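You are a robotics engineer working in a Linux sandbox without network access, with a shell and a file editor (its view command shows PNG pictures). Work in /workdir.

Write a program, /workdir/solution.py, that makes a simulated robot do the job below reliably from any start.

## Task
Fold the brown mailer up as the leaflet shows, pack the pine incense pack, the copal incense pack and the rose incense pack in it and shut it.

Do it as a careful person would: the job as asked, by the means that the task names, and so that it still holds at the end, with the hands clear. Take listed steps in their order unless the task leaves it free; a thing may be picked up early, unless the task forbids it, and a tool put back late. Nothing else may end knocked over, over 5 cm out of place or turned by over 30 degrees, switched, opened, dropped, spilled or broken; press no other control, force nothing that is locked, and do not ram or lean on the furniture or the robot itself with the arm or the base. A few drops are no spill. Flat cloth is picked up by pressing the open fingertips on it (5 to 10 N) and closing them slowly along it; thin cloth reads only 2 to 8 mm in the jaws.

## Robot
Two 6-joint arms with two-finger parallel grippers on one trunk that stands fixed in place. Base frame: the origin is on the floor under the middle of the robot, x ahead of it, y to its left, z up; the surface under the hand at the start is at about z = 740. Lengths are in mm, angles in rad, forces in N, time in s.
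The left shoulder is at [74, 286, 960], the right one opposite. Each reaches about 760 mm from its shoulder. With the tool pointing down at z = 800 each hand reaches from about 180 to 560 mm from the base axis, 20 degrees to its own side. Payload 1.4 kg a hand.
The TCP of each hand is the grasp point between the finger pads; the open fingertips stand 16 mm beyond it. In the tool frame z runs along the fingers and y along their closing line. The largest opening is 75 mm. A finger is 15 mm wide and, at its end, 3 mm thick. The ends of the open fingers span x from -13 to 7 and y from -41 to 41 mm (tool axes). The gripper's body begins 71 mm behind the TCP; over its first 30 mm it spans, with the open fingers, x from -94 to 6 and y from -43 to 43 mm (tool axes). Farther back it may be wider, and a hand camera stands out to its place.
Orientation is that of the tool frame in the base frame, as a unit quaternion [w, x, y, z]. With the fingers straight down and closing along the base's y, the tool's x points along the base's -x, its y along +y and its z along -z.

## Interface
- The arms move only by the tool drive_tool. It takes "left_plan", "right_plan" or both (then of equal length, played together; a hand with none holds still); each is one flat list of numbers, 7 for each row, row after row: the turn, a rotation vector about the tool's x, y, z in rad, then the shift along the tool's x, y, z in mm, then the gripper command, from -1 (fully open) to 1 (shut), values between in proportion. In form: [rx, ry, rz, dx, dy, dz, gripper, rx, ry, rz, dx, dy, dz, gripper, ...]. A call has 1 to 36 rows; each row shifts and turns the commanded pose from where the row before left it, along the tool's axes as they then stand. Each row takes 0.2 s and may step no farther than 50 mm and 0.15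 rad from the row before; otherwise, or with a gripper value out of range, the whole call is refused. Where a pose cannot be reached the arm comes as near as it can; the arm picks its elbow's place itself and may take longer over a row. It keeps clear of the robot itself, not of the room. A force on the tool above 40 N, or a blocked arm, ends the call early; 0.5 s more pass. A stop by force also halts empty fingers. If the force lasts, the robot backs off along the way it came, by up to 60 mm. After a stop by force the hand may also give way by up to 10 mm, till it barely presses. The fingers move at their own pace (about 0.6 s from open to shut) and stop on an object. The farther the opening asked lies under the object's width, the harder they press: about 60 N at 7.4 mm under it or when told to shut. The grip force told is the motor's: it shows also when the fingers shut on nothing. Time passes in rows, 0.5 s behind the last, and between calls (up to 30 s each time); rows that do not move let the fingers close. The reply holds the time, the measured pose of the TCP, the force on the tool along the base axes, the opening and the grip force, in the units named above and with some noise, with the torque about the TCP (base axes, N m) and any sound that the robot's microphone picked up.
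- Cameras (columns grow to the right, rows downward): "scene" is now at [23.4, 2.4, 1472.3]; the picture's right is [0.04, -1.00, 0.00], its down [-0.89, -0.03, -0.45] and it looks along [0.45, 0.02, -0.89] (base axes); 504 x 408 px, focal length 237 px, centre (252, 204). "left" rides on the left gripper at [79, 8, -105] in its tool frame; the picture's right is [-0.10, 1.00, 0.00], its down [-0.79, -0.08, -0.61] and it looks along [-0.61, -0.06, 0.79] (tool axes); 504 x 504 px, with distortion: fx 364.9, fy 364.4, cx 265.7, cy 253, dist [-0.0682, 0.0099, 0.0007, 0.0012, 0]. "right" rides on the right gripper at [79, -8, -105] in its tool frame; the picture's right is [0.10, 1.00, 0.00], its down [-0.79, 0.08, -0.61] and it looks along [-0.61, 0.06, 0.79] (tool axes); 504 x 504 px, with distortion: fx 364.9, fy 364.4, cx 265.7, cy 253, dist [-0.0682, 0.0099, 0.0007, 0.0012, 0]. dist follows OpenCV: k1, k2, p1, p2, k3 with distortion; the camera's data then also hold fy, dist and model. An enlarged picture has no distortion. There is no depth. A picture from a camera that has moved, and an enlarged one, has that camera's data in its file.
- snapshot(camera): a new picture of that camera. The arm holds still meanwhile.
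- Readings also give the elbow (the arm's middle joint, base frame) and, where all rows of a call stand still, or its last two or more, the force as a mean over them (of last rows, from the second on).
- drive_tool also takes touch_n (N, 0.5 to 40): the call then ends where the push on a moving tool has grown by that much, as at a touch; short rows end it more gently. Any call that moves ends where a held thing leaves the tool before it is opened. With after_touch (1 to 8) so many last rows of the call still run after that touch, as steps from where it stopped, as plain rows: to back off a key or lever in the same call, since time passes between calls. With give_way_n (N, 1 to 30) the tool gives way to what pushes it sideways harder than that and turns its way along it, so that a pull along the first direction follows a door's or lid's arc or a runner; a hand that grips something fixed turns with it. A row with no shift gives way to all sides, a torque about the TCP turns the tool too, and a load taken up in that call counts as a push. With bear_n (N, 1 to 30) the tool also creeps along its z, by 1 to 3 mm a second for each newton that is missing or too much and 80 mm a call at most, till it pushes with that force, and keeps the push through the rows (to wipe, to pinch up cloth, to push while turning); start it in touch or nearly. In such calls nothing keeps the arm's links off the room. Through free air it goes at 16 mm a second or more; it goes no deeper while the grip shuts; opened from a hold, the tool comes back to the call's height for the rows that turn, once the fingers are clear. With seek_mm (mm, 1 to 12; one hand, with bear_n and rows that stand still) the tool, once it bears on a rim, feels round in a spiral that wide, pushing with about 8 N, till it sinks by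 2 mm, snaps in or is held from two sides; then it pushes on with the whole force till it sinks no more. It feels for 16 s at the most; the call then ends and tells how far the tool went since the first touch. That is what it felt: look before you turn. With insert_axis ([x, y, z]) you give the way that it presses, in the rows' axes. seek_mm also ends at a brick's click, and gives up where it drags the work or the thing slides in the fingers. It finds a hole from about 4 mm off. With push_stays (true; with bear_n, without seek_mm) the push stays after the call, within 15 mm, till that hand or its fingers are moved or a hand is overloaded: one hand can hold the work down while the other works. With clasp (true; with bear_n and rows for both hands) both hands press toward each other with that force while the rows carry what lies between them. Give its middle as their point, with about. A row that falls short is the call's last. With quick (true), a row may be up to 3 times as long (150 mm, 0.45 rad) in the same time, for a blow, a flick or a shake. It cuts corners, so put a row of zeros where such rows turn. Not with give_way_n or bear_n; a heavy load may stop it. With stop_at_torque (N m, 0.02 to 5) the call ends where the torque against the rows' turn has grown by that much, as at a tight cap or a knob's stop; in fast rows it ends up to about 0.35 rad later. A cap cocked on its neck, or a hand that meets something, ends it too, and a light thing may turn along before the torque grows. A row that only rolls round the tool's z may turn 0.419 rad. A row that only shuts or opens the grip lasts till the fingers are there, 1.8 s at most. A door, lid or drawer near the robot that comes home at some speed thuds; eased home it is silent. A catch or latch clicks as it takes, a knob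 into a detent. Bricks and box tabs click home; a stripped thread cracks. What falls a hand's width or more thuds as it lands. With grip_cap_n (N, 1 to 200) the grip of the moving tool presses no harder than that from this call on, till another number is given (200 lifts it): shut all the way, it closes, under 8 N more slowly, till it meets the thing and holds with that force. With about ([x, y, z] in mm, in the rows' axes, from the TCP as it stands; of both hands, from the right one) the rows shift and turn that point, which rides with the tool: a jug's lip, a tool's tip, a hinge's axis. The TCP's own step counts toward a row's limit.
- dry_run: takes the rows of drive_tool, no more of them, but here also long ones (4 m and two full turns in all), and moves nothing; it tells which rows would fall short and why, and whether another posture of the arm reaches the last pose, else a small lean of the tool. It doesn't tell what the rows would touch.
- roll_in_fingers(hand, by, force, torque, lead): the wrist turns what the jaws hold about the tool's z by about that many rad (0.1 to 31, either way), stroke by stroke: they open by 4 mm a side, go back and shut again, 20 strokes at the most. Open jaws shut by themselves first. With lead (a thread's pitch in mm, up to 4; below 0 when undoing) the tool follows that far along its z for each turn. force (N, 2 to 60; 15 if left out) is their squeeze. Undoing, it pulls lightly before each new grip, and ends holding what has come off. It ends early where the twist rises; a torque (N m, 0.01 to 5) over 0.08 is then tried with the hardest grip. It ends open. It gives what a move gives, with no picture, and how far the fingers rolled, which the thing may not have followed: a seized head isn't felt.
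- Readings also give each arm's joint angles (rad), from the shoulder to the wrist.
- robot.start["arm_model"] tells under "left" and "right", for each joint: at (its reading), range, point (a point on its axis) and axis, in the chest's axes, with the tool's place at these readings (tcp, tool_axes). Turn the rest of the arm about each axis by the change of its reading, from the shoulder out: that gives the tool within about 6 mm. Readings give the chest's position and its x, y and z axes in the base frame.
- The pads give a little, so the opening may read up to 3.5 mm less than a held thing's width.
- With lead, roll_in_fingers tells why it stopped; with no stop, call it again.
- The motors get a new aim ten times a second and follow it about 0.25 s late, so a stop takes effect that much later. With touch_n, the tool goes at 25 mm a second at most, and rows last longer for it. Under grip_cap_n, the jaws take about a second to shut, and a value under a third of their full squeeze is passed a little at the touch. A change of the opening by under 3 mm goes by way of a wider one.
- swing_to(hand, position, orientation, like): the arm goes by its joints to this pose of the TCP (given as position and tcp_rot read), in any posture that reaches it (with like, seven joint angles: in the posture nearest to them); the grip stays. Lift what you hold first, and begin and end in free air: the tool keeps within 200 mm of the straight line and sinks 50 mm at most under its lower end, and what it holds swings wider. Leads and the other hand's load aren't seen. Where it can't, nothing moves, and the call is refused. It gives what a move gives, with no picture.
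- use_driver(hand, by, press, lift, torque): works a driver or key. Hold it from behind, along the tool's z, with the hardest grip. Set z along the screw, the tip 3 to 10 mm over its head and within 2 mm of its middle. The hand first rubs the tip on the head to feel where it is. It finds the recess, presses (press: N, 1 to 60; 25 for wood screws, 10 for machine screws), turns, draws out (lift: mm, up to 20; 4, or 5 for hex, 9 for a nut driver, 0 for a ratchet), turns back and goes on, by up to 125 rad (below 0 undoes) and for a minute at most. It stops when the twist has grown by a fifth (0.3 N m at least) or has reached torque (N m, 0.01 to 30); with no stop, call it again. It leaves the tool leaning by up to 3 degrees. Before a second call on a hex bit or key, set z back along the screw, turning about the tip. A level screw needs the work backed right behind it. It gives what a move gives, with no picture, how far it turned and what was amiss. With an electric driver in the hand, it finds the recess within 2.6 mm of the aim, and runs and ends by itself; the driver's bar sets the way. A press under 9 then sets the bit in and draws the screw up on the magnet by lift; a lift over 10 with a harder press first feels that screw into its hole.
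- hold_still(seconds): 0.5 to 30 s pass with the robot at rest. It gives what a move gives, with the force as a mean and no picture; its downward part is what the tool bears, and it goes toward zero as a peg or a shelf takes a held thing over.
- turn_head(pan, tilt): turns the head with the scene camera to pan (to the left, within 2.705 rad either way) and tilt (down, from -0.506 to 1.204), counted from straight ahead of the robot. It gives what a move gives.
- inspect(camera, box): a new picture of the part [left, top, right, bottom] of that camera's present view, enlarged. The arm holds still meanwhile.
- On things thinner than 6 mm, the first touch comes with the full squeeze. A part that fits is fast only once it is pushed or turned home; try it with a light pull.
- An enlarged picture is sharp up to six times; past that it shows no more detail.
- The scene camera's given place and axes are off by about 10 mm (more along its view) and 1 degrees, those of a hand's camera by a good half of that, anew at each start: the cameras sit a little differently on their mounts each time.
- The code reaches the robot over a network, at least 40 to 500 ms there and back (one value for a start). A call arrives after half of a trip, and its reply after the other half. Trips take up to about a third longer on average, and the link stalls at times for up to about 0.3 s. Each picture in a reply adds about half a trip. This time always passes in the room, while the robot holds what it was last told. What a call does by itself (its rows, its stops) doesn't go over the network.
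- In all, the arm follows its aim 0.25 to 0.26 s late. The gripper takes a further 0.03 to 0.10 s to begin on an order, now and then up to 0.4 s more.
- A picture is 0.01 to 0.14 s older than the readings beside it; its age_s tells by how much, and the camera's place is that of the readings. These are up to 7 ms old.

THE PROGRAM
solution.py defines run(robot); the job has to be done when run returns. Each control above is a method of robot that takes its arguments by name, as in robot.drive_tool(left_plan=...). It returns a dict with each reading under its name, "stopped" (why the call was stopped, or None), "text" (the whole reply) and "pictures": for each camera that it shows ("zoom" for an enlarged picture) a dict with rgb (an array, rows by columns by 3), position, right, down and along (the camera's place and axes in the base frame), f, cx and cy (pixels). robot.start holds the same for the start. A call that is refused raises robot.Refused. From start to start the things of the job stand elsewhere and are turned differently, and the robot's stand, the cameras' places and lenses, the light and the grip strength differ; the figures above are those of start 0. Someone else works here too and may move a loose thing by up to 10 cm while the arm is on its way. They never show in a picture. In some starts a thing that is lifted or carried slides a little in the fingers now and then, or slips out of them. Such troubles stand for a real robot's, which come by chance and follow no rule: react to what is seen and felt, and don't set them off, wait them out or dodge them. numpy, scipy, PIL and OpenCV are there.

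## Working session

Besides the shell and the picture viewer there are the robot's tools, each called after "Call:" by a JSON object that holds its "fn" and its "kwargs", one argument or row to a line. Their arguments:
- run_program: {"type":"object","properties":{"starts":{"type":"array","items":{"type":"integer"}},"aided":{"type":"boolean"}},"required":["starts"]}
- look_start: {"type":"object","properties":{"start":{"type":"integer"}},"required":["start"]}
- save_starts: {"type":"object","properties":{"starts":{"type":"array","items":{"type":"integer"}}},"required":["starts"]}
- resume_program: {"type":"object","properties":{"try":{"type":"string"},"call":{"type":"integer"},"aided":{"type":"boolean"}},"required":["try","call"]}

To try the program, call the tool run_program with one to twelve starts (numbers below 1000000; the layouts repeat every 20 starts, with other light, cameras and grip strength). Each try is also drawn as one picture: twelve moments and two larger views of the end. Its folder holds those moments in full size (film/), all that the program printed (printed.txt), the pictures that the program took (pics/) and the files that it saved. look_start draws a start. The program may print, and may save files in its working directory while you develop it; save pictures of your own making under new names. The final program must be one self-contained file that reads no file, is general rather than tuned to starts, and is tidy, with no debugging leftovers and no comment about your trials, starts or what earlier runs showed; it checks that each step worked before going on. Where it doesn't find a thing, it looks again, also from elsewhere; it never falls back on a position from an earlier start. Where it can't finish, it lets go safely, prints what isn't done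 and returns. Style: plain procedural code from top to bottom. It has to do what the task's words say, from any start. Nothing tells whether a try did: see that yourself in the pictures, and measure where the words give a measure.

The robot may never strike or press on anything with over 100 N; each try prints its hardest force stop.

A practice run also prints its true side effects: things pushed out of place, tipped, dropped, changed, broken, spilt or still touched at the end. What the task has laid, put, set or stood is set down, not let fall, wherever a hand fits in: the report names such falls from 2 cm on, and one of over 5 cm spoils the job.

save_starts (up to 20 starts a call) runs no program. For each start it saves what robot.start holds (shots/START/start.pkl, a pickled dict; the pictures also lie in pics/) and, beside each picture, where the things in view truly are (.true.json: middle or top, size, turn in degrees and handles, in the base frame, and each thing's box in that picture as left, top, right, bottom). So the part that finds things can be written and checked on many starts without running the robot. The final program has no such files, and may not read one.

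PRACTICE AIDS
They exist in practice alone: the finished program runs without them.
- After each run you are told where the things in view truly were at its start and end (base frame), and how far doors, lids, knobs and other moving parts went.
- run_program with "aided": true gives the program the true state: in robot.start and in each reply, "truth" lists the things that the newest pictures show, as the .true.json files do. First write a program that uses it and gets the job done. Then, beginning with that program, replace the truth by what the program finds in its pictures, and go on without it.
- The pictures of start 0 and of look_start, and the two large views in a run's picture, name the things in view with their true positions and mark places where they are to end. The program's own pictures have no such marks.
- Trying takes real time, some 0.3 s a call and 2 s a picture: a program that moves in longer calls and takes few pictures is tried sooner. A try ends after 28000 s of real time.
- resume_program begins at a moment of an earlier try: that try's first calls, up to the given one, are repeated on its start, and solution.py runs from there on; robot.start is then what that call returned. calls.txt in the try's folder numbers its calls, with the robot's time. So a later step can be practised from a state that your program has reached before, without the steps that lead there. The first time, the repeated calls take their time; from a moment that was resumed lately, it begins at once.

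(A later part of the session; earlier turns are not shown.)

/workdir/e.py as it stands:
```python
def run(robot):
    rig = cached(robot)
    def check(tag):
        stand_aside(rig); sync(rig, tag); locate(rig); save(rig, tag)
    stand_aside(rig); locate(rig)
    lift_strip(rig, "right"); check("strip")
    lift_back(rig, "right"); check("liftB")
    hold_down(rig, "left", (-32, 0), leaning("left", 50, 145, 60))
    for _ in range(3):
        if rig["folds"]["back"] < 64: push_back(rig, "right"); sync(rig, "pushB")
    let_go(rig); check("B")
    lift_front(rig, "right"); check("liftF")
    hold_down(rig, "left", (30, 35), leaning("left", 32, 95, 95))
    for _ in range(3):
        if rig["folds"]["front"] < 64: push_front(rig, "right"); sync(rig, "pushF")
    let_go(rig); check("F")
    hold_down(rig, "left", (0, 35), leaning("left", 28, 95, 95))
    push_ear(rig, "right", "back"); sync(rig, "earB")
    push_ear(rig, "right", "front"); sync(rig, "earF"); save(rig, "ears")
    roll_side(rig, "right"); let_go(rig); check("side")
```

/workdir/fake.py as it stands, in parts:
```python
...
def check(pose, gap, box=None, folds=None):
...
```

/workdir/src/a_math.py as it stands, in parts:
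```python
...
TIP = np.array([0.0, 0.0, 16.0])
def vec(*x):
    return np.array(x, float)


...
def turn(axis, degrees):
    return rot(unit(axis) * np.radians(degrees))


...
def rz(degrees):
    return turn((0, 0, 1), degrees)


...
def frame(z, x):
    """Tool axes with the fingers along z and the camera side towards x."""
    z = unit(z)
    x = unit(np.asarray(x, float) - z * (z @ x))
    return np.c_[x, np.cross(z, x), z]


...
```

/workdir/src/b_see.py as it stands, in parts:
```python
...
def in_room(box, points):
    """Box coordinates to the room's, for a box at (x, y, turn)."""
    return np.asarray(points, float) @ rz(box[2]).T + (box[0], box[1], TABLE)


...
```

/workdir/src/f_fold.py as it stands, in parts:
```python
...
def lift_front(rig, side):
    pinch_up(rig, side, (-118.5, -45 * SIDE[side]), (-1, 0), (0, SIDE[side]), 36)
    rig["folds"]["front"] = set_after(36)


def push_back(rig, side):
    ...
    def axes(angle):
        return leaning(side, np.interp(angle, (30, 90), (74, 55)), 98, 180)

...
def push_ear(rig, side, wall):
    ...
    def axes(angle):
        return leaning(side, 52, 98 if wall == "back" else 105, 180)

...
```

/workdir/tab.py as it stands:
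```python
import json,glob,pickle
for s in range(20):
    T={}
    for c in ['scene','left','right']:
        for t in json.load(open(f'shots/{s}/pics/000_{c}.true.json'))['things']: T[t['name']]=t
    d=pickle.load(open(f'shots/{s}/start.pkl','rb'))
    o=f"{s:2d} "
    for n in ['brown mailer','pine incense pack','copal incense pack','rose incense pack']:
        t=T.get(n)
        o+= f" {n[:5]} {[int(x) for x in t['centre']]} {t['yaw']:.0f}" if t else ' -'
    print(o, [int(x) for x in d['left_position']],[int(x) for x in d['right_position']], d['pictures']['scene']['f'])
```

```bash
cd /workdir; cat src/b_see.py src/d_cal.py src/e_track.py
```

```text
# ---------------------------------------------------------------- pictures

def view_of(picture):
    """A picture as a camera (place p, axes R, lens) with its brightness and colour maps."""
    rgb = picture["rgb"].astype(np.float32)
    soft = np.log(cv2.GaussianBlur(rgb, (0, 0), 1.2) + 4)
    red, warm = soft[..., 0] - soft[..., 1], soft[..., 0] - soft[..., 2]
    brown = (warm > np.percentile(warm, 88)) & (soft[..., 0] > 3.5)
    return {"p": np.array(picture["position"], float),
            "R": np.c_[picture["right"], picture["down"], picture["along"]],
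            "f": vec(picture["f"], picture.get("fy", picture["f"])),
            "c": vec(picture["cx"], picture["cy"]) - 0.5,
            "dist": picture.get("dist", np.zeros(5)),
            "rgb": picture["rgb"],
            "light": np.log(cv2.GaussianBlur(rgb[..., 0], (0, 0), 0.6) + 25),
            "red": red - np.median(red[brown]),
            "warm": warm - np.median(warm[brown])}


def project(view, points):
    d = (points - view["p"]) @ view["R"]
    depth = np.maximum(d[..., 2], 1.0)
    x, y = np.clip(d[..., 0] / depth, -1.5, 1.5), np.clip(d[..., 1] / depth, -1.5, 1.5)
    k1, k2, p1, p2 = view["dist"][:4]
    r = x * x + y * y
    k = 1 + k1 * r + k2 * r * r
    bent = np.stack([x * k + 2 * p1 * x * y + p2 * (r + 2 * x * x),
                     y * k + p1 * (r + 2 * y * y) + 2 * p2 * x * y], -1)
    return bent * view["f"] + view["c"]


def rays(view, pixels):
    lens = np.array([[view["f"][0], 0, view["c"][0]], [0, view["f"][1], view["c"][1]], [0, 0, 1]])
    flat = cv2.undistortPoints(np.asarray(pixels, float).reshape(-1, 1, 2), lens, np.asarray(view["dist"], float))[:, 0]
    return np.c_[flat, np.ones(len(flat))] @ view["R"].T


def on_plane(view, pixels, z):
    d = rays(view, pixels)
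    return view["p"] + d * ((z - view["p"][2]) / d[:, 2:])


def sample(image, pixels, outside=np.nan):
    return map_coordinates(image, [pixels[..., 1], pixels[..., 0]], order=1, cval=outside)


def shifted(view, x):
    """The view with its camera turned by x[:3] and moved by x[3:]."""
    return dict(view, R=rot(x[:3]) @ view["R"], p=view["p"] + x[3:6])


def card_map(view):
    """+1 where a pixel is card brown, -1 where it is table green, 0 elsewhere."""
    card = (view["red"] > -0.12) & (view["warm"] > -0.2)
    return card.astype(np.float32) - (view["red"] < -0.29)


# ---------------------------------------------------------------- the mailer
# Box axes: x from the front wall to the lid, y to the left, z up, origin under the floor's middle.
# A panel is (parent, a point of its crease, its direction away from the crease, its outline), all as laid flat.

CARD = 3.0


def mailer_panels():
    def whole(half):
        return half + [(x, -y) for x, y in half[::-1]]

    panels = {
        "floor": (None, (0, 0), (1, 0), whole([(-47.5, 113.3), (47.5, 113.3)])),
        "front": ("floor", (-47.5, 0), (-1, 0), whole([(-107.5, 2), (-118.5, 11), (-118.5, 110), (-47.5, 110)])),
        "back": ("floor", (47.5, 0), (1, 0), whole([(47.5, 110), (118.7, 110)])),
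        "lid": ("back", (118.7, 0), (1, 0), whole([(118.7, 102), (210.6, 102)])),
        "tuck": ("lid", (210.6, 0), (1, 0), whole([(210.6, 97.5), (255, 97), (265, 94.3), (272.5, 87), (275.5, 77)]))}
    ear = [(51.5, 110), (51.5, 149.5), (55, 153), (101.5, 153), (116, 128), (116.5, 110)]
    wing = [(121.5, 102), (121.5, 110), (124.5, 117), (132.5, 133.5), (144.5, 149.5), (160, 164), (182, 164), (203.5, 102)]
    for side, s in SIDE.items():
        for name, parent, crease, outline in (
                ("front ear", "front", 110, [(-x, y) for x, y in ear[::-1]]),
                ("back ear", "back", 110, ear),
                ("wing", "lid", 102, wing),
                ("outer", "floor", 113.3, [(-49, 113.3), (-49, 184.4), (49, 184.4), (49, 113.3)]),
                ("top", side + " outer", 184.4, [(-49, 184.4), (-49, 191.1), (49, 191.1), (49, 184.4)]),
                ("inner", side + " top", 191.1, [(-44.8, 191.1), (-42, 260), (42, 260), (44.8, 191.1)])):
            panels[side + " " + name] = (parent, (0, s * crease), (0, s), [(x, s * y) for x, y in outline[::s]])
    return panels


PANELS = mailer_panels()
FLAT = dict.fromkeys(PANELS, 0.0)


def placing(folds, name):
    """The turn and shift that take a panel from its flat place to where the folds (degrees) put it."""
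    parent, crease, outward, _ = PANELS[name]
    if parent is None:
        return np.eye(3), np.zeros(3)
    R, t = placing(folds, parent)
    step, crease = turn((outward[1], -outward[0], 0), folds[name]), vec(*crease, CARD / 2)
    return R @ step, t + R @ (crease - step @ crease)


def on_panel(folds, name, flat_points):
    R, t = placing(folds, name)
    return np.asarray(flat_points, float) @ R.T + t


def panel_directions(folds, name):
    """A panel's direction away from its crease, and the way that it moves as it is folded further."""
    R, _ = placing(folds, name)
    return R @ (*PANELS[name][2], 0), R[:, 2]


HALF_OUTLINE = np.array([
    (-118.5, 11), (-118.5, 110), (-116.5, 110), (-116, 128), (-101.5, 153), (-55, 153), (-51.5, 149.5),
    (-49, 155), (-49, 184.4), (-44.8, 184.4), (-42, 260), (42, 260), (44.8, 184.4), (49, 184.4), (49, 155),
    (51.5, 149.5), (55, 153), (101.5, 153), (116, 128), (116.5, 110), (121.5, 110), (124.5, 117),
    (132.5, 133.5), (144.5, 149.5), (160, 164), (182, 164), (203.5, 102), (210.6, 102), (210.6, 97.5),
    (255, 97), (265, 94.3), (272.5, 87), (275.5, 77), (275.5, 0)])


def outline_points(step=5.0):
    """Points on the top edge of the flat blank, and their outward normals."""
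    points, normals = [], []
    for a, b in zip(HALF_OUTLINE[:-1], HALF_OUTLINE[1:]):
        length = np.linalg.norm(b - a)
        tx, ty = (b - a) / length
        for s in np.arange(3, length - 2.9, step) if length > 9 else ():
            x, y = a + vec(tx, ty) * s
            if y < 259 or abs(x) > 13:
                points += [(x, y, CARD), (x, -y, CARD)]
                normals += [(-ty, tx, 0), (-ty, -tx, 0)]
    return np.array(points), np.array(normals)


def in_room(box, points):
    """Box coordinates to the room's, for a box at (x, y, turn)."""
    return np.asarray(points, float) @ rz(box[2]).T + (box[0], box[1], TABLE)


def in_box(box, points):
    return (np.asarray(points, float) - (box[0], box[1], TABLE)) @ rz(box[2])


def outline_edges(view, box, reach):
    """Where the blank's outline meets the table in the picture: points, pixels and normals."""
    local, outward = outline_points()
    points, outward = in_room(box, local), outward @ rz(box[2]).T
    at = project(view, points)
    along = unit(project(view, points + np.cross((0, 0, 1), outward)) - at + 1e-9)
    across = project(view, points + outward) - at
    across = unit(across - along * (across * along).sum(1, keepdims=True) + 1e-9)
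    steps = np.arange(-reach - 5, reach + 5.1, 0.5)
    line = at[:, None] + across[:, None] * steps[None, :, None]
    light, kind = np.exp(sample(view["light"], line)), sample(card_map(view), line, 0)
    drop = np.nan_to_num(light[:, 9:-11] - light[:, 11:-9])
    fits = np.where((kind[:, 3:-17] > 0.5) & (kind[:, 20:] < -0.5), drop, 0)
    rows, best = np.arange(len(at)), fits.argmax(1)
    found = (fits[rows, best] > 6) & (best > 0) & (best < drop.shape[1] - 1)
    best = np.clip(best, 1, drop.shape[1] - 2)
    a, b, c = drop[rows, best - 1], drop[rows, best], drop[rows, best + 1]
    offset = steps[10:-10][best] + 0.5 * np.clip(0.5 * (a - c) / np.minimum(a - 2 * b + c, -1e-6), -1, 1)
    return local[found], (at + across * offset[:, None])[found], across[found]


def edge_misses(view, box, edges):
    local, pixels, across = edges
    return ((project(view, in_room(box, local)) - pixels) * across).sum(1)


def outline_score(view, kinds, box, margin=7):
    local, outward = outline_points(12)
    inner, outer = in_room(box, local - margin * outward), in_room(box, local + margin * outward)
    return (sample(kinds, project(view, inner), 0) - sample(kinds, project(view, outer), 0)).mean() / 2


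def search_blank(view):
    """Rough place of the flat blank in a view from above, and how well it matches."""
    xs, ys = np.arange(0, 900, 4.0), np.arange(-600, 600, 4.0)
    grid = np.stack(np.broadcast_arrays(xs[None], ys[:, None], TABLE), -1)
    kinds = sample(card_map(view), project(view, grid), 0).astype(np.float32)
    whole = np.r_[HALF_OUTLINE, HALF_OUTLINE[::-1] * (1, -1)]
    best = (-1, None)
    for degrees in range(-50, 51, 2):
        shape = np.zeros((161, 161), np.uint8)
        cv2.fillPoly(shape, [np.round(whole @ rz(degrees)[:2, :2].T / 4 + 80).astype(np.int32)], 1)
        rim = cv2.dilate(shape, np.ones((9, 9), np.uint8)) - shape
        core = shape - cv2.erode(shape, np.ones((9, 9), np.uint8))
        match = cv2.filter2D(kinds, -1, (core / core.sum() - rim / rim.sum()).astype(np.float32) / 2,
                             borderType=cv2.BORDER_CONSTANT)
        row, column = np.unravel_index(match.argmax(), match.shape)
        if match[row, column] > best[0]:
            best = (match[row, column], vec(xs[column], ys[row], degrees))
    return best


def fit_blank(view, box, reaches=(12, 6, 3)):
    """Place of the flat blank seen by a camera whose pose is known, and the number of matching points."""
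    for reach in reaches:
        edges = outline_edges(view, box, reach)
        if len(edges[0]) < 20:
            return box, 0
        box = least_squares(lambda b: edge_misses(view, b, edges), box, loss="cauchy", f_scale=reach / 5).x
    return box, int((abs(edge_misses(view, box, edges)) < 1).sum())


def fit_camera(view, box, rough):
    """Edges of the blank in a view whose camera pose is uncertain; None if they don't match."""
    x = np.zeros(6)
    if rough:
        local, outward = outline_points(10)
        pair = in_room(box, np.stack([local - 6 * outward, local + 6 * outward]))
        kinds, best = card_map(view), -np.inf
        moves = np.stack(np.meshgrid(*[np.arange(-72, 73, 4.0)] * 2), -1).reshape(-1, 1, 1, 2)
        for roll in np.radians(np.arange(-10, 11, 2.5)):
            seen = sample(kinds, project(shifted(view, np.r_[view["R"][:, 2] * roll, 0, 0, 0]), pair) + moves, 0)
            score = (seen[:, 0] - seen[:, 1]).sum(1)
            if score.max() > best:
                best, (du, dv) = score.max(), moves[score.argmax(), 0, 0] / view["f"]
                x[:3] = view["R"] @ (0.9 * dv, -0.9 * du, roll)
    for reach in (16, 10, 5, 3, 3):
        edges = outline_edges(shifted(view, x), box, reach)
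        if len(edges[0]) < 40:
            return None
        x = least_squares(lambda x: np.r_[edge_misses(shifted(view, x), box, edges), x[:3] * 3 * reach, x[3:] * reach / 60],
                          x, loss="cauchy", f_scale=reach / 6, x_scale=[0.01] * 3 + [3] * 3).x
    close = abs(edge_misses(shifted(view, x), box, edges)) < 1
    return (x, tuple(part[close] for part in edges)) if close.sum() >= 40 and close.mean() > 0.7 else None

# ---------------------------------------------------------------- finding the blank, calibrating on it

def find_blank(rig):
    """The flat blank's place; the head camera's own pose is corrected on it."""
    _, box = search_blank(view_of(rig["robot"].snapshot(camera="scene")["pictures"]["scene"]))
    rig["scene"] = np.zeros(6)
    wide = look_down(rig, in_room(box, (70, 0, 0)), 330)
    box, _ = fit_blank(wide, box, (20, 12, 8))
    views = [wide] + [look_down(rig, in_room(box, at), 150) for at in ((0, 150, 0), (0, -150, 0), (170, 0, 0))]
    x = np.zeros(6)
    for reach in (14, 7, 3, 3):
        edges = [outline_edges(shifted(view, x), box, reach) for view in views]
        x = least_squares(lambda x: np.concatenate([edge_misses(shifted(v, x), box, e) for v, e in zip(views, edges)]),
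                          x, loss="cauchy", f_scale=reach / 6, x_scale=[0.01] * 3 + [3] * 3).x
    rig["scene"] = x
    return box


def calibration_poses(hand, box, count):
    """Varied hand poses whose camera looks at the blank, in an order that is quick to go through."""
    rng, poses = np.random.default_rng(0), []
    for _ in range(20000):
        R = rot(rng.uniform(-1, 1, 3) * (0.8, 0.8, 0)) @ rz(rng.uniform(-110, 110)) @ DOWN
        tip = vec(rng.uniform(240, 470), box[1] / 2 + SIDE[hand] * rng.uniform(-120, 240), TABLE + rng.uniform(60, 130))
        camera, sight = tip + R @ (79, 0, -121), R @ unit((-0.45, 0, 0.89))
        if sight[2] > -0.65 or camera[2] < TABLE + 180 or (tip + R @ (-94, 0, -87))[0] > 540:
            continue
        spot = in_box(box, camera + sight * (TABLE - camera[2]) / sight[2])
        if np.hypot(spot[0] - 40, spot[1]) < 130 and room_margin(tip, R) > 35 and reach_margin(hand, tip - R @ TIP, R) > 0.15:
            poses.append((tip, R, 75.0, NO_FORCE))
        if len(poses) == count:
            break
    order = [park_pose(hand)]
    while poses:
        order.append(poses.pop(int(np.argmin([rows_needed(order[-1], pose, 220) for pose in poses]))))
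    return order[1:]


def calibrate(rig, hand, box):
    """Measure an arm's errors by looking at the blank from many poses."""
    sightings, cal = [], np.zeros(22)
    rig["cal"][hand] = cal
    restart_from_here(rig, hand, 75.0)
    for pose in calibration_poses(hand, box, 13):
        travel(rig, pause=1, **{hand: pose})
        read = view_of(rig["robot"].snapshot(camera=hand)["pictures"][hand])
        view = true_view(hand, cal, read)
        found = fit_camera(view, box, len(sightings) < 4)
        if found:
            sightings.append((read, *sighting(view, box, found[1], found[0])))
            if len(sightings) in (1, 2, 4, 7):
                cal, _ = fit_arm(hand, cal, sightings)
    travel(rig, **{hand: park_pose(hand)})
    if len(sightings) < 7:
        return False
    rig["cal"][hand], misses = fit_arm(hand, cal, sightings, fingertip_pixels([s[0] for s in sightings]))
    rig["goal"][hand] = (*tip_pose(rig, hand), 75.0, NO_FORCE)
    DEBUG(hand, len(sightings), "rms %.2f" % misses.std(), np.degrees(rig["cal"][hand][:6]), misses[-4:])
    return misses.std() < 2.5


def centre_on_arms(rig):
    """Shift the room's axes so that the robot stands where it says it does."""
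    shift = (rig["cal"]["left"][13:15] + rig["cal"]["right"][13:15]) / 2
    rig["box"][:2] -= shift
    rig["scene"][3:5] -= shift
    for hand in SIDE:
        rig["cal"][hand][13:15] -= shift
        restart_from_here(rig, hand, 75.0)


def survey(rig):
    """Find the blank and calibrate both arms; again if the blank has been moved meanwhile."""
    travel(rig, **{hand: park_pose(hand) for hand in SIDE})
    for _ in range(3):
        box = find_blank(rig)
        done = all(calibrate(rig, hand, box) for hand in SIDE)
        again, matches = fit_blank(look_down(rig, in_room(box, (70, 0, 0)), 330), box, (6, 3))
        DEBUG("box", box, again, matches, rig["read"]["time"])
        if done and matches > 100 and abs(again - box).max() < 1.5:
            rig["box"] = box
            return centre_on_arms(rig)
    raise Failed("the blank could not be measured")


# ---------------------------------------------------------------- following the mailer as it is folded

def rim_points(step=6.0):
    """For each panel, flat points along its outline (which runs clockwise) and their outward directions."""
    rims = {}
    for name, (_, _, _, outline) in PANELS.items():
        corners, points, outward = np.array(outline, float), [], []
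        for a, b in zip(corners, np.roll(corners, -1, 0)):
            length = np.linalg.norm(b - a)
            tx, ty = (b - a) / length
            for s in np.arange(4, length - 3.9, step):
                points.append((*(a + vec(tx, ty) * s), CARD / 2))
                outward.append((-ty, tx, 0))
        rims[name] = np.array(points), np.array(outward)
    return rims


RIMS = rim_points()


def skyline(view, box, folds):
    """Points of the mailer's outline as a camera sees it: box coordinates, and a step along and off each."""
    eye, mask = in_box(box, view["p"]), np.zeros(view["light"].shape, np.uint8)
    points, along, outward = [], [], []
    for name, (_, _, _, outline) in PANELS.items():
        R, t = placing(folds, name)
        facing = np.sign((eye - t) @ R[:, 2] - CARD / 2)
        corners = np.c_[outline, np.full(len(outline), CARD / 2)] @ R.T + t
        cv2.fillPoly(mask, [np.round(project(view, in_room(box, corners))).astype(np.int32)], 1)
        points.append((RIMS[name][0] + (0, 0, facing * CARD / 2)) @ R.T + t)
        along.append(np.cross((0, 0, 1), RIMS[name][1]) @ R.T)
        outward.append(RIMS[name][1] @ R.T)
    points, along, outward = (np.concatenate(part) for part in (points, along, outward))
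    at = project(view, in_room(box, points))
    along = unit(project(view, in_room(box, points + along)) - at + 1e-9)
    across = project(view, in_room(box, points + outward)) - at
    across = unit(across - along * (across * along).sum(1, keepdims=True) + 1e-9)
    free = sum(sample(mask.astype(np.float32), at + k * across, 1) for k in (3, 6, 9)) < 0.3
    return points[free], at[free], across[free]


def skyline_edges(view, box, folds, reach):
    """Where that outline meets the table in the picture: points, pixels and normals."""
    local, at, across = skyline(view, box, folds)
    steps = np.arange(-reach - 5, reach + 5.1, 0.5)
    line = at[:, None] + across[:, None] * steps[None, :, None]
    red, kind = sample(view["red"], line), sample(card_map(view), line, 0)
    drop = np.nan_to_num(red[:, 8:-12] - red[:, 12:-8])
    fits = np.where((kind[:, 3:-17] > 0.5) & (kind[:, 20:] < -0.5), drop, 0)
    found = fits.max(1) > 0.08
    return local[found], (at + across * steps[10:-10][fits.argmax(1), None])[found], across[found]


def locate(rig):
    """Measure the place of the partly folded mailer anew."""
    view, box = look_down(rig, in_room(rig["box"], (30, 0, 30)), 290), rig["box"]
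    for reach in (16, 8, 4, 3):
        edges = skyline_edges(view, box, rig["folds"], reach)
        weights = 1 / (1 + edges[0][:, 2] / 12)
        box = least_squares(lambda b: weights * edge_misses(view, b, edges), box, loss="cauchy", f_scale=reach / 6).x
    DEBUG("   locate", box - rig["box"], len(weights), (abs(edge_misses(view, box, edges)) < 1).sum())
    rig["box"] = box
```

```bash
cd /workdir; cat fake.py; cat mk.sh; ./mk.sh e.py; python3 fake.py; python3 tab.py
```

```text
"""Offline run of solution.py against a perfect robot: reports reach, arm-arm, room and panel clearance."""
import sys, numpy as np, runpy, clr, cv2
from scipy.spatial.transform import Rotation
G = runpy.run_path('solution.py'); g = G['run'].__globals__
def capsules(hand, gap):
    s = clr.SIDE[hand]; h = gap / 2; L = []
    for k in (-1, 1):
        L += [('fs', 6, (2, k*(h+2), 14), (-2, k*(h+10), -55), 4), ('fb', 6, (-3, k*(h+2), 14), (-70, k*(h+10), -62), 4), ('rail', 6, (-44+k*34, -28, -86), (-44+k*34, 28, -86), 12)]
    L += [('motor', 6, (-44, 0, -105), (-44, 0, -150), 28), ('stalk', 6, (-10, 0, -135), (80, 8*s, -115), 5), ('cam', 6, (80, 8*s, -115), (80, 8*s, -115), 20),
          ('j5', 3, (-40, 0, 583), (-105, 0, 583), 37), ('l4', 3, (-80, 0, 583), (-40, 0, 509), 30), ('j4', 2, (-40, -12, 509), (-40, 12, 509), 42), ('fore', 2, (-40, 0, 509), (-40, 0, 310), 35),
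          ('upper', 1, (20, 0, 0), (20, 0, 264), 35)]
    return L
def cloud(hand, p, R, gap):
    P, r, N = [], [], []
    for d in np.arange(10, 88, 7.):
        th = np.interp(d, [0, 30, 65, 87], [2.5, 6.5, 25, 29])
        for x in np.linspace(6, -(6 + .84 * d), int(3 + d / 8)):
            for y in (gap / 2, gap / 2 + th):
                for k in (-1, 1): P.append((x, k * y, 16 - d)); r.append(0); N.append('finger%d' % d)
    for x in np.linspace(-90, 2, 9):
        for y in np.linspace(-39, 39, 8):
            for z in (-75, -97): P.append((x, y, z)); r.append(4); N.append('rail')
    P = list(np.array(P) @ R.T + p); C = [c for c in capsules(hand, gap) if c[0] not in ('fs', 'fb', 'rail', 'upper')]
    A, B, rr = clr.world(hand, p, R, C)
    for a, b, q, c in zip(A, B, rr, C):
        for t in np.linspace(0, 1, 6): P.append(a + (b - a) * t); r.append(q); N.append(c[0])
    return np.array(P), np.array(r), N
def panel_dist(P, folds, name):
    R, t = g['placing'](folds, name); L = (P - t) @ R; O = np.array(g['PANELS'][name][3], float); a = O; b = np.roll(O, -1, 0); d = b - a
    rel = L[:, None, :2] - a; s = np.clip((rel * d).sum(-1) / (d * d).sum(-1), 0, 1); e = np.linalg.norm(rel - s[..., None] * d, axis=-1).min(1)
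    cross = ((a[:, 1] > L[:, None, 1]) != (b[:, 1] > L[:, None, 1])) & (L[:, None, 0] < a[:, 0] + (L[:, None, 1] - a[:, 1]) * d[:, 0] / (d[:, 1] + 1e-12))
    e[cross.sum(1) % 2 == 1] = 0
    return np.hypot(e, L[:, 2] - 1.5) - 1.5
def check(pose, gap, box=None, folds=None):
    W = {h: clr.world(h, *pose[h], capsules(h, gap[h])) for h in pose}; o = {}
    if len(W) == 2:
        a, b = W['left'], W['right']; d = clr.segdist(a[0], a[1], b[0], b[1]) - a[2][:, None] - b[2][None]
        i, j = np.unravel_index(d.argmin(), d.shape); N = [c[0] for c in capsules('left', 0)]
        o['arms'] = (d.min(), N[i] + '-' + N[j])
    for h in pose:
        q = clr.joints_for(h, *pose[h]); m = np.minimum(q - clr.JOINT_LOW, clr.JOINT_HIGH - q); m[2] = min(m[2], q[2] - 0.3)
        o[h[0] + 'reach'] = (np.degrees(m.min()), 'J%d' % (m.argmin() + 1))
        P, r, N = cloud(h, *pose[h], gap[h])
        d = np.maximum(P[:, 0] - 160, P[:, 2] - 850) - r; o[h[0] + 'plate'] = (d.min(), N[d.argmin()])
        body = np.array([n[:6] != 'finger' or int(n[6:]) > 40 for n in N])
        d = np.where(body, P[:, 2] - 740 - r, 99); o[h[0] + 'table'] = (d.min(), N[d.argmin()])
        if folds is not None:
            Pb = g['in_box'](box, P); best = (99, '')
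            for name in g['PANELS']:
                if name == 'floor': continue
                d = np.where(body, panel_dist(Pb, folds, name) - r, 99)
                if d.min() < best[0]: best = (d.min(), N[d.argmin()] + '/' + name)
            o[h[0] + 'panel'] = best
    return o
LIM = dict(arms=8, lreach=6, rreach=6, lplate=3, rplate=3, ltable=18, rtable=18, lpanel=4, rpanel=4)
class Fake:
    class Refused(Exception): pass
    def __init__(s):
        s.pose = {h: (g['park_pose'](h)[0] + (0, 0, 16), g['park_pose'](h)[1]) for h in clr.SIDE}; s.gap = {h: 75. for h in clr.SIDE}; s.t = 0; s.n = 0; s.rig = None
        s.start = s.reply(); s.known = []
    def reply(s):
        r = {'stopped': None, 'text': 'time', 'time': s.t}
        for h, (p, R) in s.pose.items():
            x, y, z, w = Rotation.from_matrix(R).as_quat()
            r.update({h + '_position': p, h + '_tcp_rot': [w, x, y, z], h + '_force': [0, 0, 0], h + '_ft_torque': [0, 0, 0], h + '_opening': s.gap[h], h + '_grasp_force': 0})
        return r
    def report(s, checks):
        s.n += 1; bad = []
        for k, lim in LIM.items():
            v = min([(*c[k], i) for i, c in enumerate(checks) if k in c], default=(99,))
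            if v[0] < lim: bad.append('%s %.0f %s @%d/%d' % (k, *v, len(checks)))
        if bad:
            f = sys._getframe(); L = []
            while f:
                if f.f_code.co_filename == 'solution.py' and f.f_code.co_name not in ('drive', 'settle', 'drive_held'): L.append('%s:%d' % (f.f_code.co_name, f.f_lineno))
                f = f.f_back
            print('  ??', ' '.join(L[:3]), '|', '; '.join(bad))
    def folds_at(s, plans):
        best = (6, s.rig['folds'])
        for h in plans:
            tip = s.pose[h][0] + s.pose[h][1] @ (0, 0, 16)
            for p, f in s.known:
                if np.linalg.norm(p - tip) < best[0]: best = (np.linalg.norm(p - tip), f)
        return best[1] if best[0] < 6 or not s.known else None
    def drive_tool(s, left_plan=None, right_plan=None, **k):
        plans = {h: np.reshape(p, (-1, 7)) for h, p in (('left', left_plan), ('right', right_plan)) if p is not None}; C = []
        for i in range(len(next(iter(plans.values())))):
            for h, rows in plans.items():
                p, R = s.pose[h]; r = rows[i]; s.pose[h] = (p + R @ r[3:6], R @ clr.rot(r[:3])); s.gap[h] = (1 - r[6]) * 37.5
                if h in s.rig['shut']: s.gap[h] = s.rig['goal'][h][2]
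                if np.linalg.norm(r[:3]) > .15 or np.linalg.norm(r[3:6]) > 50: print('  ?? row too long', r)
            C.append(check(s.pose, s.gap, s.rig['box'], None if s.rig['shut'] else s.folds_at(plans))); s.t += .2
        s.report(C); s.t += .7; return s.reply()
    def hold_still(s, seconds): s.t += seconds; return s.reply()
def setup(box):
    R = Fake()
    def cached(robot):
        rig = {"robot": R, "read": R.start, "cal": {h: np.zeros(22) for h in clr.SIDE}, "goal": {}, "aim": {}, "trim": {}, "folds": dict(g['FLAT']), "shut": [], "box": np.array(box, float)}
        for h in clr.SIDE: g['restart_from_here'](rig, h, 75.)
        R.rig = rig; return rig
    none = lambda *a, **k: None
    g.update(cached=cached, truth=lambda *a, **k: {}, state=none, save=none, sync=none, locate=none, PEEK=none, DEBUG=none)
    g['command_for'] = lambda rig, hand, goal: (goal[0] - goal[1] @ (0, 0, 16), goal[1])
    return R
def watch(R):
    pg, rg, dh, dr = g['push_goal'], g['roll_goal'], g['drive_held'], g['drive']; seen = []
    def push_goal(rig, name, spot, axes, angle, *a, **k):
        r = pg(rig, name, spot, axes, angle, *a, **k); seen.append((r[0], dict(rig['folds'], **{name: max(angle, rig['folds'][name])}))); return r
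    def roll_goal(*a, **k):
        r = rg(*a, **k); seen.append((r[0][0], r[1])); return r
    def drive_held(rig, speed, hand, path, **k):
        R.known = [x for x in seen if any(x[0] is p[0] for p in path)]; r = dh(rig, speed, hand, path, **k); R.known = []; return r
    g.update(push_goal=push_goal, roll_goal=roll_goal, drive_held=drive_held)
if __name__ == '__main__':
    R = setup([float(a) for a in sys.argv[1:4]] or (365, 0, 0)); watch(R)
    G['run'](R); print('fake ok, %.0f s, %d calls' % (R.t, R.n))
#!/bin/bash
cd /workdir; cat src/[a-z]_*.py src/dev.py $1 > solution.py; python3 -m py_compile solution.py
  ?? hold_down:788 run:1066 | lplate -2 j5 @3/4
  ?? hold_down:789 run:1066 | lplate -2 j5 @0/1
  ?? hold_down:791 run:1066 | lplate -2 j5 @0/7
  ?? travel:557 push_back:904 run:1068 | lplate -2 j5 @0/9
  ?? push_back:905 run:1068 | lplate -2 j5 @0/5; rpanel 1 finger45/right wing @4/5
  ?? push_fold:859 push_back:906 run:1068 | lplate -2 j5 @0/13; rpanel -0 finger45/right wing @4/13
  ?? push_fold:872 push_back:906 run:1068 | lplate -2 j5 @0/6; rpanel -0 finger45/right wing @5/6
  ?? push_back:909 run:1068 | lplate -2 j5 @0/3
  ?? travel:557 push_back:904 run:1068 | lplate -2 j5 @0/3
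  ?? push_back:905 run:1068 | lplate -2 j5 @0/5; rpanel -1 finger59/right wing @4/5
  ?? push_fold:859 push_back:906 run:1068 | lplate -2 j5 @0/17; rpanel -5 rail/right wing @10/17
  ?? push_fold:872 push_back:906 run:1068 | lplate -2 j5 @0/5; rpanel -5 rail/right wing @2/5
  ?? push_back:909 run:1068 | lplate -2 j5 @0/3; rpanel -0 finger52/right wing @0/3
  ?? let_go:806 run:1069 | lplate -2 j5 @0/7
  ?? pinch_up:833 lift_front:889 run:1070 | rreach -16 J4 @10/11
  ?? pinch_up:835 lift_front:889 run:1070 | rreach 2 J4 @0/4
  ?? hold_down:788 run:1071 | lpanel 4 j5/tuck @3/4
  ?? hold_down:789 run:1071 | lpanel 4 j5/tuck @0/1
  ?? hold_down:791 run:1071 | lpanel 1 j5/tuck @0/7
  ?? travel:557 push_front:923 run:1073 | lpanel 1 j5/tuck @0/13
  ?? push_front:924 run:1073 | lpanel 1 j5/tuck @0/3
  ?? push_front:925 run:1073 | lpanel 1 j5/tuck @0/1
  ?? push_front:926 run:1073 | lpanel 1 j5/tuck @0/1
  ?? push_fold:859 push_front:927 run:1073 | lpanel 1 j5/tuck @0/10
  ?? push_fold:872 push_front:927 run:1073 | lpanel 1 j5/tuck @1/4
  ?? push_front:930 run:1073 | lpanel 1 j5/tuck @0/3
  ?? travel:557 push_front:923 run:1073 | lpanel 1 j5/tuck @0/3
  ?? push_front:924 run:1073 | lpanel 1 j5/tuck @0/2
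  ?? push_front:925 run:1073 | lpanel 1 j5/tuck @0/1
  ?? push_front:926 run:1073 | lpanel 1 j5/tuck @0/1
  ?? push_fold:859 push_front:927 run:1073 | lpanel 1 j5/tuck @0/17
  ?? push_fold:872 push_front:927 run:1073 | lpanel 1 j5/tuck @1/5
  ?? push_front:930 run:1073 | lpanel 1 j5/tuck @0/3
  ?? let_go:806 run:1074 | lpanel 1 j5/tuck @0/7
  ?? push_fold:859 push_ear:949 run:1076 | rpanel -4 rail/right wing @11/12
  ?? push_fold:872 push_ear:949 run:1076 | rpanel -1 finger66/right wing @0/4
  ?? push_ear:948 run:1077 | rplate -12 cam @1/4
  ?? roll_side:980 run:1078 | rpanel -1 finger45/right outer @3/4
  ?? roll_side:982 run:1078 | rpanel -1 finger45/right top @0/4
  ?? roll_side:985 run:1078 | rpanel 2 finger45/right outer @0/7
fake ok, 179 s, 91 calls
 0  brown [307, -18, 741] -89 pine  [286, 317, 748] -98 copal [499, -243, 748] -89 rose  [408, -350, 748] 74 [266, 61, 997] [360, -271, 951] 237.4
 1  brown [293, 69, 741] -98 pine  [364, 391, 748] -75 copal [475, -159, 748] -84 rose  [424, -254, 748] 80 [307, 133, 951] [323, -83, 951] 261.8
 2  brown [278, -76, 741] -118 pine  [237, 232, 748] -112 copal [495, -312, 748] 92 rose  [464, -369, 748] -91 [270, 46, 993] [345, -295, 951] 208.5
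 3  brown [362, -10, 741] -93 pine  [450, 313, 748] -72 copal [530, -226, 748] -79 rose  [392, -311, 748] -89 [346, 493, 949] [375, -245, 951] 194.7
 4  brown [353, -4, 741] -89 pine  [460, 311, 748] -107 copal [556, -210, 748] -102 rose  [509, -299, 748] 102 [255, 94, 1019] [309, -546, 951] 218.0
 5  brown [337, 71, 741] -64 pine  [410, 349, 748] -62 copal [548, -174, 748] -74 rose  [443, -265, 748] -85 [339, 200, 951] [314, -108, 951] 232.9
 6  brown [357, 61, 741] -95 pine  [392, 395, 748] -60 copal [500, -152, 748] -90 rose  [519, -214, 748] -89 [343, 198, 951] [346, -501, 951] 243.5
 7  brown [365, 4, 741] -93 pine  [396, 336, 748] -79 copal [611, -210, 748] -64 rose  [531, -310, 748] 91 [253, 99, 1014] [251, -476, 1012] 210.4
 8  brown [307, 23, 741] -80 pine  [469, 274, 748] -106 copal [509, -173, 748] -78 rose  [535, -290, 748] 65 [301, 146, 1006] [306, -131, 951] 243.0
 9  brown [303, -95, 741] -90 pine  [250, 259, 748] -83 copal [486, -298, 748] -96 rose  [450, -368, 748] -91 [271, 32, 951] [316, -236, 951] 253.9
10  brown [315, -61, 741] -88 pine  [275, 279, 748] -88 copal [514, -308, 748] -92 rose  [418, -365, 748] -91 [269, 48, 981] [320, -276, 1015] 195.7
11  brown [309, 12, 741] -75 pine  [444, 289, 748] -70 copal [556, -207, 748] -87 rose  [500, -268, 748] -91 [248, 112, 1022] [252, -475, 975] 193.0
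12  brown [238, -99, 741] -86 pine  [351, 266, 748] -86 copal [463, -284, 748] -71 rose  [450, -368, 748] -91 [272, 25, 952] [316, -317, 1021] 230.0
13  brown [332, -113, 741] -110 pine  [321, 211, 748] -79 copal [483, -364, 748] -94 rose  [507, -431, 748] 93 [271, -6, 978] [378, -320, 951] 254.2
14  brown [305, 37, 741] -86 pine  [347, 356, 748] -111 copal [481, -186, 748] -91 rose  [399, -271, 748] -93 [299, 143, 998] [309, -121, 951] 204.7
15  brown [265, -24, 741] -95 pine  [282, 323, 748] -89 copal [509, -244, 748] -74 rose  [450, -318, 748] -91 [261, 75, 1017] [324, -223, 951] 227.5
16  brown [318, -62, 741] -79 pine  [409, 241, 748] -53 copal [547, -207, 748] -81 rose  [613, -298, 748] 102 [267, 52, 951] [230, -495, 1002] 205.0
17  brown [315, -191, 741] -76 pine  [414, 185, 748] -110 copal [526, -356, 748] -90 rose  [563, -463, 748] 71 [272, 9, 952] [289, -358, 1023] 226.9
18  brown [314, 29, 741] -79 pine  [361, 328, 748] -89 copal [570, -182, 748] -103 rose  [576, -272, 748] 101 [256, 89, 1001] [260, -467, 1002] 236.3
19  brown [312, -91, 741] -89 pine  [390, 238, 748] -112 copal [543, -291, 748] -92 rose  [519, -360, 748] -81 [273, 22, 952] [293, -263, 1006] 219.6
```

View /workdir/start0/pics/000_scene.png

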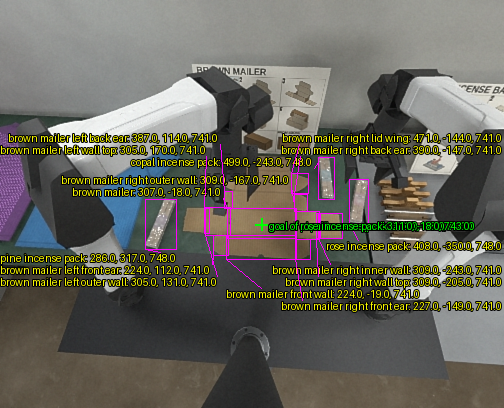

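```bash
cd /workdir; cat > t.py <<'EOF'
import numpy as np, fake
from fake import g, check
globals().update({k:v for k,v in g.items() if not k.startswith('__') and k not in ('check',)})
def ev(hand, tip, R, gap, box, folds=None):
    p = in_room(box, tip); R = rz(box[2]) @ R
    o = check({hand: (p - R @ TIP, R)}, {hand: gap}, box, folds)
    return ' '.join('%s %.0f %s' % (k[1:], *v) for k, v in o.items())
for bx in (300, 330, 365):
  for cam in (-1, 1):
    for v in (-85, -45, 0, 45, 85):
        out = vec(-1,0,0); axis = np.cross(out,(0,0,1)); up = frame((0,0,-1),(0,cam,0))
        st = vec(-118.5, v, 3) - 71.5*out
        s=''
        for a in (-2.5, 33):
            sp = turn(axis, a); s += ' | ' + ev('right', st + sp@out*36, sp@up, 72, (bx,0,0))
        print(bx, cam, v, s)
EOF
python3 t.py
```

```text
300 -1 -85  | reach 47 J3 plate -12 finger87 table 44 finger45 | reach 27 J4 plate 35 finger10 table 33 finger45
300 -1 -45  | reach 56 J3 plate -12 finger87 table 44 finger45 | reach 24 J4 plate 35 finger10 table 33 finger45
300 -1 0  | reach 55 J4 plate -12 finger87 table 44 finger45 | reach 19 J4 plate 35 finger10 table 33 finger45
300 -1 45  | reach 48 J4 plate -12 finger87 table 44 finger45 | reach 12 J4 plate 35 finger10 table 33 finger45
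300 -1 85  | reach 41 J4 plate -12 finger87 table 44 finger45 | reach 1 J4 plate 35 finger10 table 33 finger45
300 1 -85  | reach -21 J6 plate -12 finger87 table 44 finger45 | reach -1 J6 plate 35 finger10 table 33 finger45
300 1 -45  | reach -27 J6 plate -12 finger87 table 44 finger45 | reach -6 J6 plate 35 finger10 table 33 finger45
300 1 0  | reach -32 J6 plate -12 finger87 table 44 finger45 | reach -11 J6 plate 35 finger10 table 33 finger45
300 1 45  | reach -36 J6 plate -12 finger87 table 44 finger45 | reach -16 J6 plate 35 finger10 table 33 finger45
300 1 85  | reach -38 J6 plate -12 finger87 table 44 finger45 | reach -20 J6 plate 35 finger10 table 33 finger45
330 -1 -85  | reach 51 J3 plate 18 finger87 table 44 finger45 | reach 22 J4 plate 65 finger10 table 33 finger45
330 -1 -45  | reach 58 J4 plate 18 finger87 table 44 finger45 | reach 19 J4 plate 65 finger10 table 33 finger45
330 -1 0  | reach 53 J4 plate 18 finger87 table 44 finger45 | reach 13 J4 plate 65 finger10 table 33 finger45
330 -1 45  | reach 46 J4 plate 18 finger87 table 44 finger45 | reach 5 J4 plate 65 finger10 table 33 finger45
330 -1 85  | reach 39 J4 plate 18 finger87 table 44 finger45 | reach -11 J4 plate 65 finger10 table 33 finger45
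330 1 -85  | reach -16 J6 plate 18 finger87 table 44 finger45 | reach 2 J6 plate 65 finger10 table 33 finger45
330 1 -45  | reach -22 J6 plate 18 finger87 table 44 finger45 | reach -3 J6 plate 65 finger10 table 33 finger45
330 1 0  | reach -27 J6 plate 18 finger87 table 44 finger45 | reach -8 J6 plate 65 finger10 table 33 finger45
330 1 45  | reach -31 J6 plate 18 finger87 table 44 finger45 | reach -13 J6 plate 65 finger10 table 33 finger45
330 1 85  | reach -34 J6 plate 18 finger87 table 44 finger45 | reach -16 J6 plate 65 finger10 table 33 finger45
365 -1 -85  | reach 57 J3 plate 53 finger87 table 44 finger45 | reach 16 J4 plate 100 finger10 table 33 finger45
365 -1 -45  | reach 56 J4 plate 53 finger87 table 44 finger45 | reach 12 J4 plate 100 finger10 table 33 finger45
365 -1 0  | reach 50 J4 plate 53 finger87 table 44 finger45 | reach 5 J4 plate 100 finger10 table 33 finger45
365 -1 45  | reach 44 J4 plate 53 finger87 table 44 finger45 | reach -14 J4 plate 100 finger10 table 33 finger45
365 -1 85  | reach 36 J4 plate 53 finger87 table 44 finger45 | reach -12 J4 plate 100 finger10 table 33 finger45
365 1 -85  | reach -11 J6 plate 53 finger87 table 44 finger45 | reach 4 J6 plate 100 finger10 table 33 finger45
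365 1 -45  | reach -17 J6 plate 53 finger87 table 44 finger45 | reach -0 J6 plate 100 finger10 table 33 finger45
365 1 0  | reach -22 J6 plate 53 finger87 table 44 finger45 | reach -5 J6 plate 100 finger10 table 33 finger45
365 1 45  | reach -27 J6 plate 53 finger87 table 44 finger45 | reach -10 J6 plate 100 finger10 table 33 finger45
365 1 85  | reach -30 J6 plate 53 finger87 table 44 finger45 | reach -13 J6 plate 100 finger10 table 33 finger45
```

```bash
cd /workdir; sed -i 's/pinch_up(rig, side, (-118.5, -45 \* SIDE\[side\]), (-1, 0), (0, SIDE\[side\]), 36)/pinch_up(rig, side, (-118.5, 50 * SIDE[side]), (-1, 0), (0, SIDE[side]), 38)/; s/set_after(36)/set_after(38)/; s/np.interp(angle, (30, 90), (74, 55)), 98, 180)/np.interp(angle, (30, 90), (74, 64)), 98, 180)/; s/return leaning(side, 52, 98 if wall == "back" else 105, 180)/return leaning(side, 58, 100, 180) if wall == "back" else leaning(side, 50, 105, 150)/' src/f_fold.py
sed -i 's/leaning("left", 50, 145, 60)/leaning("left", 47, 138, 60)/; s/(30, 35), leaning("left", 32, 95, 95)/(22, 35), leaning("left", 30, 105, 95)/' e.py; ./mk.sh e.py; python3 fake.py
```

```text
  ?? push_back:905 run:1068 | rpanel 1 finger45/right wing @4/5
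  ?? push_fold:859 push_back:906 run:1068 | rpanel -1 finger45/right wing @4/13
  ?? push_fold:872 push_back:906 run:1068 | rpanel -0 finger45/right wing @5/6
  ?? push_back:905 run:1068 | rpanel -1 finger66/right wing @4/5
  ?? push_fold:859 push_back:906 run:1068 | lpanel 0 cam/left wing @16/17; rpanel -5 rail/right wing @10/17
  ?? push_fold:872 push_back:906 run:1068 | rpanel -5 rail/right wing @2/5
  ?? push_back:909 run:1068 | rpanel -0 finger45/right wing @0/3
  ?? pinch_up:833 lift_front:889 run:1070 | rreach 5 J4 @10/11
  ?? push_fold:859 push_front:927 run:1073 | arms 6 rail-fb @16/17; lpanel -1 finger59/front @16/17
  ?? push_fold:859 push_ear:949 run:1076 | rpanel -1 finger80/right wing @11/12
  ?? push_fold:872 push_ear:949 run:1076 | rpanel -0 finger66/right wing @0/4
  ?? push_ear:948 run:1077 | rplate -1 cam @0/4
  ?? roll_side:980 run:1078 | rpanel -1 finger45/right outer @3/4
  ?? roll_side:982 run:1078 | rpanel -1 finger45/right top @0/4
  ?? roll_side:985 run:1078 | rpanel 2 finger45/right outer @0/7
fake ok, 179 s, 91 calls
```

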